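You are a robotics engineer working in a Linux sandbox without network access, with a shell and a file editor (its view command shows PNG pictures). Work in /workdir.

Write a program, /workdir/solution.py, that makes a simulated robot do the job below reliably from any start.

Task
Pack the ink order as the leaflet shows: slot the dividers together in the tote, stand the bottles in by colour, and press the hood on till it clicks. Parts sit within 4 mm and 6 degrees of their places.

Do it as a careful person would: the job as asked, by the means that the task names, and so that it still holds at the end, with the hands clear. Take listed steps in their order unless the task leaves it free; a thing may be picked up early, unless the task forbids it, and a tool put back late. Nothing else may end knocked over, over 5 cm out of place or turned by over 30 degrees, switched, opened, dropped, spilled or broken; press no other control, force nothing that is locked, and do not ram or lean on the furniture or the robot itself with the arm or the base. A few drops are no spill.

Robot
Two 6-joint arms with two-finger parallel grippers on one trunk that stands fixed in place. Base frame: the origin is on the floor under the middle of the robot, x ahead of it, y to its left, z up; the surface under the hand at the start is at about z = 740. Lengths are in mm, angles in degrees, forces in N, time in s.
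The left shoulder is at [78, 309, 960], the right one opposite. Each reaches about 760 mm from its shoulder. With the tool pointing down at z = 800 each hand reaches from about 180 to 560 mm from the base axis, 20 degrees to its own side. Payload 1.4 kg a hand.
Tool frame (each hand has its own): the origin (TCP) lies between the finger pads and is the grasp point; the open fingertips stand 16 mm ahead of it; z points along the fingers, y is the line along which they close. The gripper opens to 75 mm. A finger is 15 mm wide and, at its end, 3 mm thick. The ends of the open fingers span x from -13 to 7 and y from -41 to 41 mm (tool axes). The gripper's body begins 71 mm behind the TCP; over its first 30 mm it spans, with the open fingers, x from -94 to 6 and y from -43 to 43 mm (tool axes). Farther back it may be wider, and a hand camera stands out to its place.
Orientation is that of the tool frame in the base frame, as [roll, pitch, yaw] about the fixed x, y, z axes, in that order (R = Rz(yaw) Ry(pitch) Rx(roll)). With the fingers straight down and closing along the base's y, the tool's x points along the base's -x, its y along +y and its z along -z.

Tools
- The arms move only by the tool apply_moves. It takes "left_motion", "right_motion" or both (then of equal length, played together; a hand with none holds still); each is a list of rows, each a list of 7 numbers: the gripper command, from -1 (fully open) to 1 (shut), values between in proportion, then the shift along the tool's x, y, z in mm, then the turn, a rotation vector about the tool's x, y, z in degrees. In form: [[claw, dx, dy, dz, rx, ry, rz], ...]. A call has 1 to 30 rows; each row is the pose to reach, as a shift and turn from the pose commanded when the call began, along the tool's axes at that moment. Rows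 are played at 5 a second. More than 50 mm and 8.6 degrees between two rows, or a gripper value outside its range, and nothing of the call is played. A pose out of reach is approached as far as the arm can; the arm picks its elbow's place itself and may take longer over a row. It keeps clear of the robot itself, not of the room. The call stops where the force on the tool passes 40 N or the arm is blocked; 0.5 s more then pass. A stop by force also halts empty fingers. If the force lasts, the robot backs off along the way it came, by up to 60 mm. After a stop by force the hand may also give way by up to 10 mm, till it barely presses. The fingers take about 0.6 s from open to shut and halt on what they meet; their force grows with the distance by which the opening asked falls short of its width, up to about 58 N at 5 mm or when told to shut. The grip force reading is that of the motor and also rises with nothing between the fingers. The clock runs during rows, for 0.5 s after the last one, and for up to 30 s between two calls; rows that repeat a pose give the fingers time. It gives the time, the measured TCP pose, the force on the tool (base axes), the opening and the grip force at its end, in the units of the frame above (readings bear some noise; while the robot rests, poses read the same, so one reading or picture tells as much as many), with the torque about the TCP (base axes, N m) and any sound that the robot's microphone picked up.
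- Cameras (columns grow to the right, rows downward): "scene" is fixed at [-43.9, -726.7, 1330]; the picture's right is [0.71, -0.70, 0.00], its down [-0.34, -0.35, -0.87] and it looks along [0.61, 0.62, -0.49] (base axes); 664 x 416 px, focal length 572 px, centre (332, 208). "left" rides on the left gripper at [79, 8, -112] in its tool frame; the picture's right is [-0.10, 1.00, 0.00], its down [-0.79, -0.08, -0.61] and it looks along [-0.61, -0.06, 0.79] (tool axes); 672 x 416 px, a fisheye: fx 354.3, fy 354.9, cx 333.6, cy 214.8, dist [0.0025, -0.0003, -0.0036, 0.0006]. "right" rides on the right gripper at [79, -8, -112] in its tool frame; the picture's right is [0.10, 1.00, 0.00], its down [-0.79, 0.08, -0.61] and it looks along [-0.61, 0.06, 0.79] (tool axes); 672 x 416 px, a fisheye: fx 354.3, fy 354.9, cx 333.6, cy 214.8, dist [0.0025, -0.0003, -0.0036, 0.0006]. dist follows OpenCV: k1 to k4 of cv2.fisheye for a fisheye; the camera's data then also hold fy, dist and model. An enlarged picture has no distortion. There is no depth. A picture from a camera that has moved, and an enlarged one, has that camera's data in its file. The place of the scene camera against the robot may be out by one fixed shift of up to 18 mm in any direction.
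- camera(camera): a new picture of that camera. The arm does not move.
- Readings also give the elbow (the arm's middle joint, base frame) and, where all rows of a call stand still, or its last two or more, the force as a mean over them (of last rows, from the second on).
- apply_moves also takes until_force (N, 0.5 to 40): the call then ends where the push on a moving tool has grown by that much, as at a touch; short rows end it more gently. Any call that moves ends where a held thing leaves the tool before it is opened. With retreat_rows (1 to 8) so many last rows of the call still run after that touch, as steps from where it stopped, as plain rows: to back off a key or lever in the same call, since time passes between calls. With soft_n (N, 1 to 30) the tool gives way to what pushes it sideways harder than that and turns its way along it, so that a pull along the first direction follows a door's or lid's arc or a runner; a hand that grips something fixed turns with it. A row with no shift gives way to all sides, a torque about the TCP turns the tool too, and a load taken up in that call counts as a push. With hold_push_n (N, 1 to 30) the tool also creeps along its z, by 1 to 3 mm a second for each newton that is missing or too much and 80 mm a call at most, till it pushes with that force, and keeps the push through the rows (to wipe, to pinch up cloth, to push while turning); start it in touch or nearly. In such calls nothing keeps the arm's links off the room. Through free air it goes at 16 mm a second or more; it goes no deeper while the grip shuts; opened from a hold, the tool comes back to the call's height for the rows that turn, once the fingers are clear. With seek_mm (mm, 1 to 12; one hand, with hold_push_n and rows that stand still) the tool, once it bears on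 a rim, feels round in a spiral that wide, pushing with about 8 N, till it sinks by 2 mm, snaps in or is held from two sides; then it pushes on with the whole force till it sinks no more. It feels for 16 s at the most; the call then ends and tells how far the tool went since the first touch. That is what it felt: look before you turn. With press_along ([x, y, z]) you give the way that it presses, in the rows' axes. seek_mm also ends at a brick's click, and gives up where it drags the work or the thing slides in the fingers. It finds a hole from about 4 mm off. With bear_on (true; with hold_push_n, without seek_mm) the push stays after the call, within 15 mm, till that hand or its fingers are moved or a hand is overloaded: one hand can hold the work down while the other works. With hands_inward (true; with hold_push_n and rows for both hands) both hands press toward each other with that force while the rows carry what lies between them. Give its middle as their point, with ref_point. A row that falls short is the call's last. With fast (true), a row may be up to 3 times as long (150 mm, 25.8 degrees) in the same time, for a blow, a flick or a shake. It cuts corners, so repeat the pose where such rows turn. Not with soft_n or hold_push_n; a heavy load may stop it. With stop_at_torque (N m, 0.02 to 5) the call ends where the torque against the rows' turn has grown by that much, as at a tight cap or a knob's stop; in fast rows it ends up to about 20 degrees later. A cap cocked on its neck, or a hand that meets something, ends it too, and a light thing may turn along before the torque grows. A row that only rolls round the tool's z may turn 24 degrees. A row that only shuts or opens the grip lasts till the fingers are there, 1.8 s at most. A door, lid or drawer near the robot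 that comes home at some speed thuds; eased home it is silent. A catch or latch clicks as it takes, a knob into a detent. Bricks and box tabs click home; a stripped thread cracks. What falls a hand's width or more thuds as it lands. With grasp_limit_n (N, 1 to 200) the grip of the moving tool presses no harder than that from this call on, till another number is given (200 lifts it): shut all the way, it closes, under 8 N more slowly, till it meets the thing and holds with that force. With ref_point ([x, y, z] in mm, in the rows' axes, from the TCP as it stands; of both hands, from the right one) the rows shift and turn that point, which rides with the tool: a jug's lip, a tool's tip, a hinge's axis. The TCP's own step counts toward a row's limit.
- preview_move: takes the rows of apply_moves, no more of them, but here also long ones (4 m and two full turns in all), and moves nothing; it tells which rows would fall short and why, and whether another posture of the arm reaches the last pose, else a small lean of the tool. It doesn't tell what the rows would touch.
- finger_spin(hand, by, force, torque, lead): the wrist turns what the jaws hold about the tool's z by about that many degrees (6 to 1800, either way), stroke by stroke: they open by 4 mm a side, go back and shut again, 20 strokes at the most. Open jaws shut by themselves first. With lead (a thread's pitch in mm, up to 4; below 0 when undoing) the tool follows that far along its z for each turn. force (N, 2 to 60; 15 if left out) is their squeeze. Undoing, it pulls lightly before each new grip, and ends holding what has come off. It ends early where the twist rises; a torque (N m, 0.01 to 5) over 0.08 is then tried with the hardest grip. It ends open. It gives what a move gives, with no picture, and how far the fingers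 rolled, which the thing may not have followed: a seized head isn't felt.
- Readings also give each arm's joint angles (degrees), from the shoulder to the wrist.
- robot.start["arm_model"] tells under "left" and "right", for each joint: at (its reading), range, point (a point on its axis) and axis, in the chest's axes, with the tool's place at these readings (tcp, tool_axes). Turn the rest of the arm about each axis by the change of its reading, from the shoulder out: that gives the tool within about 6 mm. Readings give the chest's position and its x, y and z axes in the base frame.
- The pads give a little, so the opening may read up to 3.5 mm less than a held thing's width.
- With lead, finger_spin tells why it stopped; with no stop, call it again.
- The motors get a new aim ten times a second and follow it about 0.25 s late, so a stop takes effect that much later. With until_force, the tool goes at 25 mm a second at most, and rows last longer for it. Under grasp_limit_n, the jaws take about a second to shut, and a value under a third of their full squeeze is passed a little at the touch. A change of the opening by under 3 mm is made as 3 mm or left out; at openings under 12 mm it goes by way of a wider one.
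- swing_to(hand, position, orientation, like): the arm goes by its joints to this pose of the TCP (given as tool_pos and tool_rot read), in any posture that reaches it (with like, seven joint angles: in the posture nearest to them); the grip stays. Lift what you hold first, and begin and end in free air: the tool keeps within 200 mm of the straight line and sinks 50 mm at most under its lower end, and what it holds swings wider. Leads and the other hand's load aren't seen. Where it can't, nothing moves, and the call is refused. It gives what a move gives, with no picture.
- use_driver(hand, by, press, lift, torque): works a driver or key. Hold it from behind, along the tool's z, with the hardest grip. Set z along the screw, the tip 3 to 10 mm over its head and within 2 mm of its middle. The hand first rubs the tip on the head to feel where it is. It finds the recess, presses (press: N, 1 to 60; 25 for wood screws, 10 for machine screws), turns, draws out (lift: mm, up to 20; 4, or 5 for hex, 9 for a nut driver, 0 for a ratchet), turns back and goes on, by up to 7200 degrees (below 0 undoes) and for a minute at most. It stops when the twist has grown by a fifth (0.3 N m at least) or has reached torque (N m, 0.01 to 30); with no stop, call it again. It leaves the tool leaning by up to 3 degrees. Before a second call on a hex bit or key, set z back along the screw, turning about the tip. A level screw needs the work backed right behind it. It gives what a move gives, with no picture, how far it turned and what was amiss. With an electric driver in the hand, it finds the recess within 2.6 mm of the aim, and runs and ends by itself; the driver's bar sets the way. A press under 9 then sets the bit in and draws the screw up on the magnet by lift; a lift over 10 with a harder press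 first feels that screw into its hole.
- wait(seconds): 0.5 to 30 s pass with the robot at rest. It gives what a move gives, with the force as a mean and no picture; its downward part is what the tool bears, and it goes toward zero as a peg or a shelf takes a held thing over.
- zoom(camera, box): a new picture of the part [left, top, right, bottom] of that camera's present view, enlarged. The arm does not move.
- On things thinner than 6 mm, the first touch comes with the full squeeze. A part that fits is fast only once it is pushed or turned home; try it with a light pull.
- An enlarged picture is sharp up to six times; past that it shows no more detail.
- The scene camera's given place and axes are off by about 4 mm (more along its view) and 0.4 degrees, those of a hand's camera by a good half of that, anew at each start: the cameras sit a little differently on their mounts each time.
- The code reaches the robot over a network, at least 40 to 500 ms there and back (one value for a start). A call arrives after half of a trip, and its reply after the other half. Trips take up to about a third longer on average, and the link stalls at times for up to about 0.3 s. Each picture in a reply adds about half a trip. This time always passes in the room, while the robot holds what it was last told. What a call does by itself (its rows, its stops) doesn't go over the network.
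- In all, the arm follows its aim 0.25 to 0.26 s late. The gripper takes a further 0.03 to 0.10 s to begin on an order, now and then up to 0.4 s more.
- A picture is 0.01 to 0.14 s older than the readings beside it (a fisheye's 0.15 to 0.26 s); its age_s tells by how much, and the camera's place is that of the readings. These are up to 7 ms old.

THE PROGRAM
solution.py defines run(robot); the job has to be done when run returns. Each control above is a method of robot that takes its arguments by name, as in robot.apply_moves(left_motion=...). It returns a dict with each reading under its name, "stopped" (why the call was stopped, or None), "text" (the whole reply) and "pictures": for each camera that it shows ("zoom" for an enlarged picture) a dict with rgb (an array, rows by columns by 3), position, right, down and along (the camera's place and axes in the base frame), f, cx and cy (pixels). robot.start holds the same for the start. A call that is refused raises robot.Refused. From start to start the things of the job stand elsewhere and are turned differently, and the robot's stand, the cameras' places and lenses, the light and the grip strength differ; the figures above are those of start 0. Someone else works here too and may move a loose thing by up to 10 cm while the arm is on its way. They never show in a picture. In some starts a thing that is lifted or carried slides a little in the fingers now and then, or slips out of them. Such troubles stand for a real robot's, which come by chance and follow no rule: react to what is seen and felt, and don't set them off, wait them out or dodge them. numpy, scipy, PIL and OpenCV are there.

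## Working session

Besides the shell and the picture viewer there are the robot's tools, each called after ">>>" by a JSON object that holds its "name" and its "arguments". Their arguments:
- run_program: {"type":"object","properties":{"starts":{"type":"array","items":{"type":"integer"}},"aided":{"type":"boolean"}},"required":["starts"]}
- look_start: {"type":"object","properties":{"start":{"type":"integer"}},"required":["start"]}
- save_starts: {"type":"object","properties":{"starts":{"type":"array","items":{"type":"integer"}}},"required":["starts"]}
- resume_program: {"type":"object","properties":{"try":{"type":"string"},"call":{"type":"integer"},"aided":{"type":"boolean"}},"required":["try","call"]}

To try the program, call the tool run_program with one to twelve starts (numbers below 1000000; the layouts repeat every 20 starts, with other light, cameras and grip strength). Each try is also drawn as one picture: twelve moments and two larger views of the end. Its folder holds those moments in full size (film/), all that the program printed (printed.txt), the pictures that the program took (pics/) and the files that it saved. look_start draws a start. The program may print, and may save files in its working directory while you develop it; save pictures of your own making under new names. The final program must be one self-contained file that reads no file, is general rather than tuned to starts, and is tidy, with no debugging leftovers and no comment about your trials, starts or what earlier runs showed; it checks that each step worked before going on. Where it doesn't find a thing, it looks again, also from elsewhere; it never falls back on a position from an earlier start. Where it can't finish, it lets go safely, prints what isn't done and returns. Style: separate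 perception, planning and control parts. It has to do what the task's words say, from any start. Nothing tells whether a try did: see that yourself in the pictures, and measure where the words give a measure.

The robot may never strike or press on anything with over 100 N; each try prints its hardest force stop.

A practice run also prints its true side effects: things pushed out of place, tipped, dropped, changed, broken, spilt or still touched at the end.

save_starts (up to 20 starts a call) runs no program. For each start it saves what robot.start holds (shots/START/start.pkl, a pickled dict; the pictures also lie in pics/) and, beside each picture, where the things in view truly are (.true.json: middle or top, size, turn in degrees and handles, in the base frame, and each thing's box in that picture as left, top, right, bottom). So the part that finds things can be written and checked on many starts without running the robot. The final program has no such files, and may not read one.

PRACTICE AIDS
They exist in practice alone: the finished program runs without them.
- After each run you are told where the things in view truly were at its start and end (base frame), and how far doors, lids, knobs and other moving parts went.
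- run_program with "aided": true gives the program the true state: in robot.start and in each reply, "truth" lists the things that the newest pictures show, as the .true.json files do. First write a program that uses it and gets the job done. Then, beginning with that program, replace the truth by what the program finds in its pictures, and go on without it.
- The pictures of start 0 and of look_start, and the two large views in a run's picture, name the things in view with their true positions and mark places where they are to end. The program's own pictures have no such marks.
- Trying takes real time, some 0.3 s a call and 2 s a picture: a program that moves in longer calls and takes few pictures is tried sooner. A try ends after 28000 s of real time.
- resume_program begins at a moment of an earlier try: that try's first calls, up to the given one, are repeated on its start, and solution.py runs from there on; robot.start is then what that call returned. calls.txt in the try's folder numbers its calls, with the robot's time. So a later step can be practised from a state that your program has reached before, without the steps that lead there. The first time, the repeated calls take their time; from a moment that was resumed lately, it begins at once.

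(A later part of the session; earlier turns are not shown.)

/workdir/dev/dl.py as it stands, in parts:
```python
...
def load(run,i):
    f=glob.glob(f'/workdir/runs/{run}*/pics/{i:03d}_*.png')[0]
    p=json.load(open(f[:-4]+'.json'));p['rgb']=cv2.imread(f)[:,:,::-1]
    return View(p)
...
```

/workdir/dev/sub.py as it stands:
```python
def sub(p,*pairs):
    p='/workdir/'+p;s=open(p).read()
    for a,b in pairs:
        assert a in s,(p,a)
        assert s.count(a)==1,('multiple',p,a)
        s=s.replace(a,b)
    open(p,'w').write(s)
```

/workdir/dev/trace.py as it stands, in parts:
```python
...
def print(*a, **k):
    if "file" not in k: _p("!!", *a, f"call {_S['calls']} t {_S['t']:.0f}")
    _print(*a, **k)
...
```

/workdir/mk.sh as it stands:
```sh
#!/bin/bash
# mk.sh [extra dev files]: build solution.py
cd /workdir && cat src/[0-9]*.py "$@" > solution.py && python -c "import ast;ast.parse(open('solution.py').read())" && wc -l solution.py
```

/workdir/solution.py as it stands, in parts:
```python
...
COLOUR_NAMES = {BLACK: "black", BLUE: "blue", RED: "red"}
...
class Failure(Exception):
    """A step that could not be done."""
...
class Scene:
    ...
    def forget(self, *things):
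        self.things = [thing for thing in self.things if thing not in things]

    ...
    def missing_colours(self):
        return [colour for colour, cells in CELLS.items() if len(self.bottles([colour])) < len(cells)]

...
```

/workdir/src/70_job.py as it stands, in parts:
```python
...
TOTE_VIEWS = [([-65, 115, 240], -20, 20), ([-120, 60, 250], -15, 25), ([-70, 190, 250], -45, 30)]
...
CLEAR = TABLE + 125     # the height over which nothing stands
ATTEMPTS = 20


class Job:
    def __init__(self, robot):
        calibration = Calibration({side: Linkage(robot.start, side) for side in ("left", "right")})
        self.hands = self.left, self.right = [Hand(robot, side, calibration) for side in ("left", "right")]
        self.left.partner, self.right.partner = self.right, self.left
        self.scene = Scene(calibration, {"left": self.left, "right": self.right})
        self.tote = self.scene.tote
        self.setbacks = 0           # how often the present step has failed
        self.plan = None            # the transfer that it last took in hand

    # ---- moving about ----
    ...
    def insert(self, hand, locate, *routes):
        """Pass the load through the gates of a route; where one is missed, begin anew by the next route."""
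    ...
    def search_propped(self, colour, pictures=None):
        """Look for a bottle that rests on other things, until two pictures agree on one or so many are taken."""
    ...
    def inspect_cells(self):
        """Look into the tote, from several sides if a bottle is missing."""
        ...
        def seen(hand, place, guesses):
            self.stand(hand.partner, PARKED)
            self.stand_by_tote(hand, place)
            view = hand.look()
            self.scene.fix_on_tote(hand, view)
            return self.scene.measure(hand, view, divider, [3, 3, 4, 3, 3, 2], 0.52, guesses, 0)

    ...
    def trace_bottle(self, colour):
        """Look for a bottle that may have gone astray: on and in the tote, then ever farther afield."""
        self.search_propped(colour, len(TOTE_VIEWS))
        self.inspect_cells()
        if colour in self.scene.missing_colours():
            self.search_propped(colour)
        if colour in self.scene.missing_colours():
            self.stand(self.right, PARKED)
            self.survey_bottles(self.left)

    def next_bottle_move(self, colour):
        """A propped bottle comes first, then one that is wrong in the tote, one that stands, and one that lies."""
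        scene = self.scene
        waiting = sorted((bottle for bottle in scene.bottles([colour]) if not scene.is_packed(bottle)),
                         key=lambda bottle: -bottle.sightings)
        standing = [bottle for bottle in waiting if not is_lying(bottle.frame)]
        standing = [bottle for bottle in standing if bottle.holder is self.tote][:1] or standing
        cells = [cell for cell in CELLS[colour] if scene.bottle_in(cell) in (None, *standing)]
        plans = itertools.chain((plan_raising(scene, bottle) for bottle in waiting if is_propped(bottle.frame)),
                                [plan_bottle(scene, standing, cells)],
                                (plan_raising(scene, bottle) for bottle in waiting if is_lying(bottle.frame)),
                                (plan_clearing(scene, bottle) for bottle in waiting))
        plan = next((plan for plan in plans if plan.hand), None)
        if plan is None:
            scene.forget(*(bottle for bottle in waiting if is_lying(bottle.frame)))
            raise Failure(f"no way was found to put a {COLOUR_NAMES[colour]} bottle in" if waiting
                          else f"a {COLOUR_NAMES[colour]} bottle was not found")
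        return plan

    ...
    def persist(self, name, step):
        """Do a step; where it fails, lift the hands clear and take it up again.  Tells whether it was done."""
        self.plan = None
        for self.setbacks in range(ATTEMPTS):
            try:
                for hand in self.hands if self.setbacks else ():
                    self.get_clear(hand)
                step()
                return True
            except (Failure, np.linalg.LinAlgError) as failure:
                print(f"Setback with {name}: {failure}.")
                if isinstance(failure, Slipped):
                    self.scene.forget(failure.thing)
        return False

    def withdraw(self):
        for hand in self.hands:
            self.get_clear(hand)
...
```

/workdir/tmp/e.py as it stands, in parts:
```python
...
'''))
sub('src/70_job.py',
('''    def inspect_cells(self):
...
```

```bash
cd /workdir && cat > tmp/p5.py <<'E'
import re,pickle,numpy as np
for s in [0,1,3,5,11,13,14,16,2,4,6,9]:
    L=open(f'runs/054_start{s}/log.txt').read().split('\n');T=pickle.load(open(f'runs/054_start{s}/truth.pkl','rb'));pic=0;seen=[];out=[]
    for l in L:
        m=re.match(r'    look \w+ pic(\d+)',l)
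        if m: pic=int(m.group(1))
        if l.startswith('=='): seen=[]
        m=re.match(r"  propped \('\[(.*?)\]'",l)
        if m:
            p=np.array(m.group(1).split(),float)
            if any(np.abs(p-q).max()<9 for q in seen):
                d=min([np.abs(np.array(t['centre'])-p).max() for k in range(pic-3,pic+1) for t in T.get((k,True),[]) if 'bottle' in t['name']]+[999])
                out.append(f'{p.astype(int)}:{d:.0f}')
            seen.append(p)
    print(s,*out)
E
python tmp/p5.py; grep -E "^  propped" runs/054_start0/log.txt | head -18 | tr '\n' ';'; python - <<'E'
import pickle
for s,x in ((0,472),(2,684)):
    T=pickle.load(open(f'/workdir/runs/054_start{s}/truth.pkl','rb'))
    print([t for k in list(T)[-30:] for t in T[k] if abs(t['centre'][0]-x)<2 and 'black' in t['name']][-1])
E
```

```text
0
1
3 [ 540 -201  785]:11 [ 420 -152  795]:8
5 [ 484 -153  786]:7
11 [423 -33 793]:2
13
14 [590 -12 835]:9 [518 -88 793]:8 [516 -88 792]:10 [420  10 785]:8
16 [543 -37 850]:13 [417 -50 785]:4 [416 -53 785]:4 [414 -51 784]:4 [ 471 -142  795]:8
2 [688 -29 779]:10
4 [431 -32 792]:6
6 [ 421 -109  786]:4 [425 -49 794]:3 [556 -83 868]:3
9 [428  -9 791]:10
  propped None;  propped None;  propped ('[518 -1 870]', '[0.29 0.96 0.01]');  propped None;  propped ('[658 35 763]', '[-0.90 0.03 -0.44]');  propped None;  propped None;  propped None;  propped None;  propped None;  propped None;  propped None;  propped ('[464 -59 833]', '[0.21 -0.84 -0.50]');  propped None;  propped None;  propped ('[634 -21 769]', '[-0.63 0.10 -0.77]');  propped ('[638 -70 767]', '[-0.57 0.02 -0.82]');  propped None;{'name': 'black ink bottle', 'centre': [472.0, -108.0, 823.0], 'size': [43.0, 43.0, 102.0], 'yaw': 9.0, 'tilt': 80, 'foot_top_z': [785.0, 861.0]}
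{'name': 'black ink bottle', 'centre': [684.0, -28.0, 789.0], 'size': [43.0, 43.0, 102.0], 'yaw': 121.0, 'tilt': 145, 'foot_top_z': [731.0, 848.0]}
```

```bash
cd /workdir && for f in $(grep -l "The order is packed" runs/0[3-5]*/printed.txt); do n=$(grep -c -E "bottle was not found|no way was found to put a (black|blue|red)" $f); [ $n -gt 0 ] && echo "$f $n"; done; grep -n "class Slipped" -A8 src/60_control.py
```

```text
runs/034_start147/printed.txt 1
runs/048_start1/printed.txt 4
runs/053_start19/printed.txt 1
runs/053_start8/printed.txt 1
15:class Slipped(Failure):
16-    def __init__(self, thing):
17-        super().__init__(f"the {thing.name} slipped out of the fingers")
18-        self.thing = thing
19-
20-
21-class Trail:
22-    """Learns how far each joint stops from its aim: a sag, and a dead band against its motion."""
23-
```

```bash
cd /workdir && cat runs/048_start1/printed.txt | cut -c1-110; python - <<'E'
import sys;sys.path.insert(0,'dev')
from sub import sub
sub('src/60_control.py',("""class Trail:
""",'''class Impasse(Failure):
    """A search or a plan that has come to nothing."""


class Trail:
'''))
sub('src/70_job.py',
("ATTEMPTS = 20\n","ATTEMPTS = 20           # how often a step is taken up\nIMPASSES = 4            # and how often it may end at an impasse\n"),
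('''        """Look for a bottle that may have gone astray: on and in the tote, then ever farther afield."""
        self.search_propped(colour, len(TOTE_VIEWS))
        self.inspect_cells()
        if colour in self.scene.missing_colours():
            self.search_propped(colour)
''','''        """Look for a bottle that may have gone astray: on and against the tote, in it, and beyond it."""
        self.search_propped(colour, None if colour in self.scene.missing_colours() else len(TOTE_VIEWS))
        self.inspect_cells()
'''),
("""            raise Failure(f"no way was found to put a {COLOUR_NAMES[colour]} bottle in" if waiting""","""            raise Impasse(f"no way was found to put a {COLOUR_NAMES[colour]} bottle in" if waiting"""),
("""        self.plan = None
        for self.setbacks""","""        self.plan, impasses = None, 0
        for self.setbacks"""),
("""                    self.scene.forget(failure.thing)
""","""                    self.scene.forget(failure.thing)
                impasses += isinstance(failure, Impasse)
                if impasses == IMPASSES:
                    break
"""))
E
./mk.sh; awk 'length>120{print FILENAME": "FNR}' src/*.py; diff clean_050.py solution.py; python -m pyflakes solution.py 2>&1 | head
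```

```text
Setback with the black bottles: the black bottle slipped out of the fingers.
Setback with the black bottles: the black bottle slipped out of the fingers.
Setback with the black bottles: a black bottle was not found.
Setback with the black bottles: a black bottle was not found.
Setback with the black bottles: a black bottle was not found.
Setback with the black bottles: a black bottle was not found.
Setback with the black bottles: the red bottle slipped out of the fingers.
Setback with the black bottles: the black bottle is not where it was.
Setback with the hood: the hood slipped out of the fingers.
The order is packed.
calls 895 t 2190.1 cpu 761
2476 solution.py
1a2
> from collections import Counter
41,43c42,44
< def lying(position, heading):
<     """A frame with its x axis up and its z axis level, along a heading."""
<     return pose(position, turn([0, 0, heading + 180]) @ turn([0, -90, 0]))
---
> def lying(position, heading, slope=0.0):
>     """A frame with its x axis up and its z axis level, along a heading, or raised from there by a slope."""
>     return pose(position, turn([0, 0, heading + 180]) @ turn([0, slope - 90, 0]))
404a406
> BOTTLE_CORE = np.array([(0, 0, z) for z in (20, 45, 70)])
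794a797,800
> # How a toppled bottle may rest: the slope of its axis, and the height of its lowest point over the table.
> FLAT = (0, 0)
> PROPPED = [(-45, 0), (-22, 0), (18, 0), (35, 0), (55, 0), (-25, DIVIDER_TOP - 8), (0, DIVIDER_TOP),
>            (25, DIVIDER_TOP - 12), (50, DIVIDER_TOP - 30), (90, DIVIDER_TOP - 12), (0, TOTE_FLOOR + BOTTLE_HEIGHT)]
906c912,918
<     return frame[2, 2] < 0.7
---
>     return frame[2, 2] < 0.93
> 
> 
> def is_propped(frame):
>     """Whether a bottle rests on something else than the table or the tote's floor."""
>     resting = BOTTLE_RADIUS if is_lying(frame) else BOTTLE_HEIGHT / 2 + 2 * TOTE_FLOOR
>     return apply(frame, BOTTLE_HULL.middle)[2] > TABLE + resting + 8
1102,1104c1114,1116
<         for colour, guess in bottle_guesses(view, hand.camera, toppled):
<             middle = apply(guess, BOTTLE_HULL.middle)
<             core = apply(guess, [(0, 0, z) for z in (20, 45, 70)])
---
>         found = bottle_guesses(view, hand.camera, BOTTLES)
>         for colour, guess in found + (bottle_guesses(view, hand.camera, BOTTLES, FLAT) if toppled else []):
>             middle, core = apply(guess, BOTTLE_HULL.middle), apply(guess, BOTTLE_CORE)
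1121,1122c1133,1153
<     def find_packed(self, hand, view):
<         """Bring the bottles in the tote up to date; one that is missing may have fallen into a free cell."""
---
>     def find_propped(self, hand, view, colour):
>         """The bottle that a picture shows best to lean or lie on other things, if any."""
>         def possible(frame):
>             gap = min(thing.body.clearance(apply(inverse(thing.frame) @ frame, BOTTLE_CORE)).min()
>                       for thing in (*self.things, self.leaflet))
>             return 8 < gap < 45 and self.in_view(hand, view, apply(frame, BOTTLE_FLANKS))[1].mean() > 0.65
> 
>         guesses, bottle = [], new_bottle(colour, np.eye(4))
>         for rest in PROPPED:
>             frames = (frame for _, frame in bottle_guesses(view, hand.camera, [colour], rest))
>             guesses += itertools.islice(filter(possible, frames), 3)
>         guesses += list(map(end_for_end, guesses))
>         if guesses and self.measure(hand, view, bottle, [8, 8, 8, 8, 10, 0.1], 0.56, guesses, tries=0):
>             return bottle
>         return None
> 
>     def find_packed(self, hand, view, hints):
>         """Bring the bottles in the tote up to date; one that is missing may have fallen into a free cell.
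> 
>         hints adds up, from picture to picture, what speaks for a colour in a cell.
>         """
1132,1135c1163,1169
<             guesses = [new_bottle(colour, pose(cell), self.tote) for cell in ALL_CELLS if not self.bottle_in(cell)]
<             merits = [merit(guess) for guess in guesses]
<             if max(merits, default=0) > (0.82 if colour == BLACK else 0.5):     # an empty cell is dark, too
<                 self.add(guesses[np.argmax(merits)])
---
>             guesses = {(colour, cell): new_bottle(colour, pose(cell), self.tote)
>                        for cell in ALL_CELLS if not self.bottle_in(cell)}
>             for key, guess in guesses.items():
>                 hints[key] += max(merit(guess) - (0.72 if colour == BLACK else 0.32), 0)    # an empty cell is dark, too
>             best = max(guesses, key=hints.get, default=None)
>             if hints[best] > 0.2:
>                 self.add(guesses[best])
1150,1151c1184,1185
< def bottle_guesses(view, camera, toppled):
<     """The poses on the table where the colours are those of a bottle, as (colour, pose), standing ones first."""
---
> def bottle_guesses(view, camera, colours, rest=None):
>     """The likeliest (colour, pose) pairs, by a picture's colours, of bottles that stand or else rest in some way."""
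1160,1163c1194,1200
<     patterns = [(np.eye(4), [*BOTTLE_TOP, *ring(BOTTLE_RADIUS, 55, [-45, 0, 45])],
<                  ring(BOTTLE_RADIUS, 44, [-45, 0, 45]) + ring(CAP_RADIUS + 4, BOTTLE_HEIGHT, [130, 180, 230]))]
<     for heading in range(0, 360, 15) if toppled else ():
<         frame = lying([0, 0, BOTTLE_RADIUS], heading)
---
>     def standing():
>         return (np.eye(4), [*BOTTLE_TOP, *ring(BOTTLE_RADIUS, 55, [-45, 0, 45])],
>                 ring(BOTTLE_RADIUS, 44, [-45, 0, 45]) + ring(CAP_RADIUS + 4, BOTTLE_HEIGHT, [130, 180, 230]), [])
> 
>     def toppled(heading, slope, level):
>         frame = lying([0, 0, 0], heading, slope)
>         frame[2, 3] = level - apply(frame, BOTTLES[BLUE].corners)[:, 2].min()
1166,1167c1203,1207
<         patterns.append((frame, apply(frame, coloured), apply(frame, plain)))
<     scores = {colour: [] for colour in BOTTLES}
---
>         label = [(17, y, z) for y in (-13, 13) for z in (29, 45)] if (slope, level) != FLAT else []
>         return frame, apply(frame, coloured), apply(frame, plain), [apply(frame, point) for point in label]
> 
>     patterns = [toppled(heading, *rest) for heading in range(0, 360, 15)] if rest else [standing()]
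>     scores, found = {colour: [] for colour in colours}, []
1169,1170c1209,1211
<         parts = [[view.project(apply(inverse(camera), grid + point)) for point in part] for part in parts]
<         for colour in BOTTLES:
---
>         *parts, label = [[view.project(apply(inverse(camera), grid + point)) for point in part] for part in parts]
>         pale = sum(view.likeness_at(pixels, LABEL, 1.0) - view.likeness_at(pixels, BLACK, 1.0) for pixels in label) / 8
>         for colour in colours:
1172,1180c1213,1219
<             scores[colour].append(cv2.GaussianBlur(inside - 0.45 * beside, (0, 0), 0.7) * (inside > 0.6))
<     for kind in (slice(0, 1), slice(1, None))[:1 + toppled]:
<         found = []
<         for colour, maps in scores.items():
<             score, which = np.max(maps[kind], 0), np.argmax(maps[kind], 0)
<             peaks = (score > 0) & (score == cv2.dilate(score, np.ones((7, 7))))
<             found += [(merit, colour, shifted(patterns[kind][index][0], spot))
<                       for merit, index, spot in zip(score[peaks], which[peaks], grid[peaks])]
<         yield from (item[1:] for item in sorted(found, key=lambda item: -item[0])[:60])
---
>             scores[colour].append(cv2.GaussianBlur(inside + pale - 0.45 * beside, (0, 0), 0.7) * (inside > 0.6))
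>     for colour, maps in scores.items():
>         score, which = np.max(maps, 0), np.argmax(maps, 0)
>         peaks = (score > 0) & (score == cv2.dilate(score, np.ones((7, 7))))
>         found += [(merit, colour, shifted(patterns[index][0], spot))
>                   for merit, index, spot in zip(score[peaks], which[peaks], grid[peaks])]
>     return [item[1:] for item in sorted(found, key=lambda item: -item[0])[:60]]
1421,1422c1460,1461
< def lying_end(bottle, middle, heading, cost=0.0):
<     options = [(lying(middle, heading) @ upright(-BOTTLE_HULL.middle, side + roll), cost + 0.01 * roll ** 2)
---
> def lying_end(bottle, middle, heading, slope=0.0, cost=0.0):
>     options = [(lying(middle, heading, slope) @ upright(-BOTTLE_HULL.middle, side + roll), cost + 0.01 * roll ** 2)
1457c1496,1497
<     heading = np.degrees(np.arctan2(bottle.frame[1, 2], bottle.frame[0, 2]))
---
>     axis = bottle.frame[:3, 2]
>     source = lying_end(bottle, bottle.middle, np.degrees(np.arctan2(axis[1], axis[0])), 90 - angle_between(axis, UP))
1462c1502
<     stops = [lying_end(bottle, spot + BOTTLE_RADIUS * UP, way, 3 * rank)
---
>     stops = [lying_end(bottle, spot + BOTTLE_RADIUS * UP, way, cost=3 * rank)
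1464,1465c1504
<     return plan_route(scene, [lying_end(bottle, bottle.middle, heading)], stops, goals,
<                       (SIDE_GRIPS, NARROW_OPENING), (BODY_GRIPS, WIDE_OPENING))
---
>     return plan_route(scene, [source], stops, goals, (SIDE_GRIPS, NARROW_OPENING), (BODY_GRIPS, WIDE_OPENING))
1594a1634,1637
> class Impasse(Failure):
>     """A search or a plan that has come to nothing."""
> 
> 
1822c1865,1866
< ATTEMPTS = 20
---
> ATTEMPTS = 20           # how often a step is taken up
> IMPASSES = 4            # and how often it may end at an impasse
2053a2098,2114
>     def search_propped(self, colour, pictures=None):
>         """Look for a bottle that rests on other things, until two pictures agree on one or so many are taken."""
>         places = [(place, self.tote.frame[:3, 3]) for place in TOTE_VIEWS] + [(place,) for place in BOTTLE_VIEWS[:4]]
>         seen = []
>         for hand, place in itertools.islice(itertools.product((self.right, self.left), places), pictures):
>             self.stand(hand.partner, PARKED)
>             self.stand(hand, *place)
>             view = hand.look()
>             self.scene.fix_on_tote(hand, view)
>             bottle = self.scene.find_propped(hand, view, colour)
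>             if bottle:
>                 seen.append(apply(bottle.frame, BOTTLE_CORE))
>                 bottle.sightings = sum(np.abs(core - seen[-1]).max() < 9 for core in seen)
>                 if bottle.sightings > 1:
>                     self.scene.add(bottle)
>                     return
> 
2055a2117
>         hints = Counter()
2061c2123
<                 self.scene.find_packed(self.right, view)
---
>                 self.scene.find_packed(self.right, view, hints)
2196a2259,2260
>         own = ([3, 3, 3, 3, 2, 0.1] if is_propped(bottle.frame) else [1, 4, 4, 3, 0.3, 0.1] if is_lying(bottle.frame)
>                else [3, 3, 1, 0.3, 0.3, 0.1])
2202,2203c2266
<             elif scene.measure(hand, view, bottle, [1, 4, 4, 3, 0.3, 0.1] if is_lying(bottle.frame)
<                                else [3, 3, 1, 0.3, 0.3, 0.1], 0.35):
---
>             elif scene.measure(hand, view, bottle, own, 0.35):
2257a2321,2328
>     def trace_bottle(self, colour):
>         """Look for a bottle that may have gone astray: on and against the tote, in it, and beyond it."""
>         self.search_propped(colour, None if colour in self.scene.missing_colours() else len(TOTE_VIEWS))
>         self.inspect_cells()
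>         if colour in self.scene.missing_colours():
>             self.stand(self.right, PARKED)
>             self.survey_bottles(self.left)
> 
2259c2330
<         """A bottle that is wrong in the tote comes first, then one that stands, then one that lies."""
---
>         """A propped bottle comes first, then one that is wrong in the tote, one that stands, and one that lies."""
2266c2337,2338
<         plans = itertools.chain([plan_bottle(scene, standing, cells)],
---
>         plans = itertools.chain((plan_raising(scene, bottle) for bottle in waiting if is_propped(bottle.frame)),
>                                 [plan_bottle(scene, standing, cells)],
2271c2343,2344
<             raise Failure(f"no way was found to put a {COLOUR_NAMES[colour]} bottle in" if waiting
---
>             scene.forget(*(bottle for bottle in waiting if is_lying(bottle.frame)))
>             raise Impasse(f"no way was found to put a {COLOUR_NAMES[colour]} bottle in" if waiting
2283,2286c2356
<             self.inspect_cells()
<         if self.setbacks and colour in self.scene.missing_colours():
<             self.stand(self.right, PARKED)
<             self.survey_bottles(self.left)
---
>             self.trace_bottle(colour)
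2376c2446
<         self.plan = None
---
>         self.plan, impasses = None, 0
2386a2457,2459
>                 impasses += isinstance(failure, Impasse)
>                 if impasses == IMPASSES:
>                     break
python3.13: No module named pyflakes
```

```bash
cd /workdir && sed -i 's/^IMPASSES = 4 /IMPASSES = 5 /' src/70_job.py && ./mk.sh && cp solution.py clean_055.py && rm -rf src_055 && cp -r src src_055 && md5sum solution.py && grep -n "^IMPASSES\|^ATTEMPTS" solution.py && grep -c "_wrap\|open(" solution.py
```

```text
2476 solution.py
f81a99486f22c887dfcedce91e15277a  solution.py
1865:ATTEMPTS = 20           # how often a step is taken up
1866:IMPASSES = 5            # and how often it may end at an impasse
0
```

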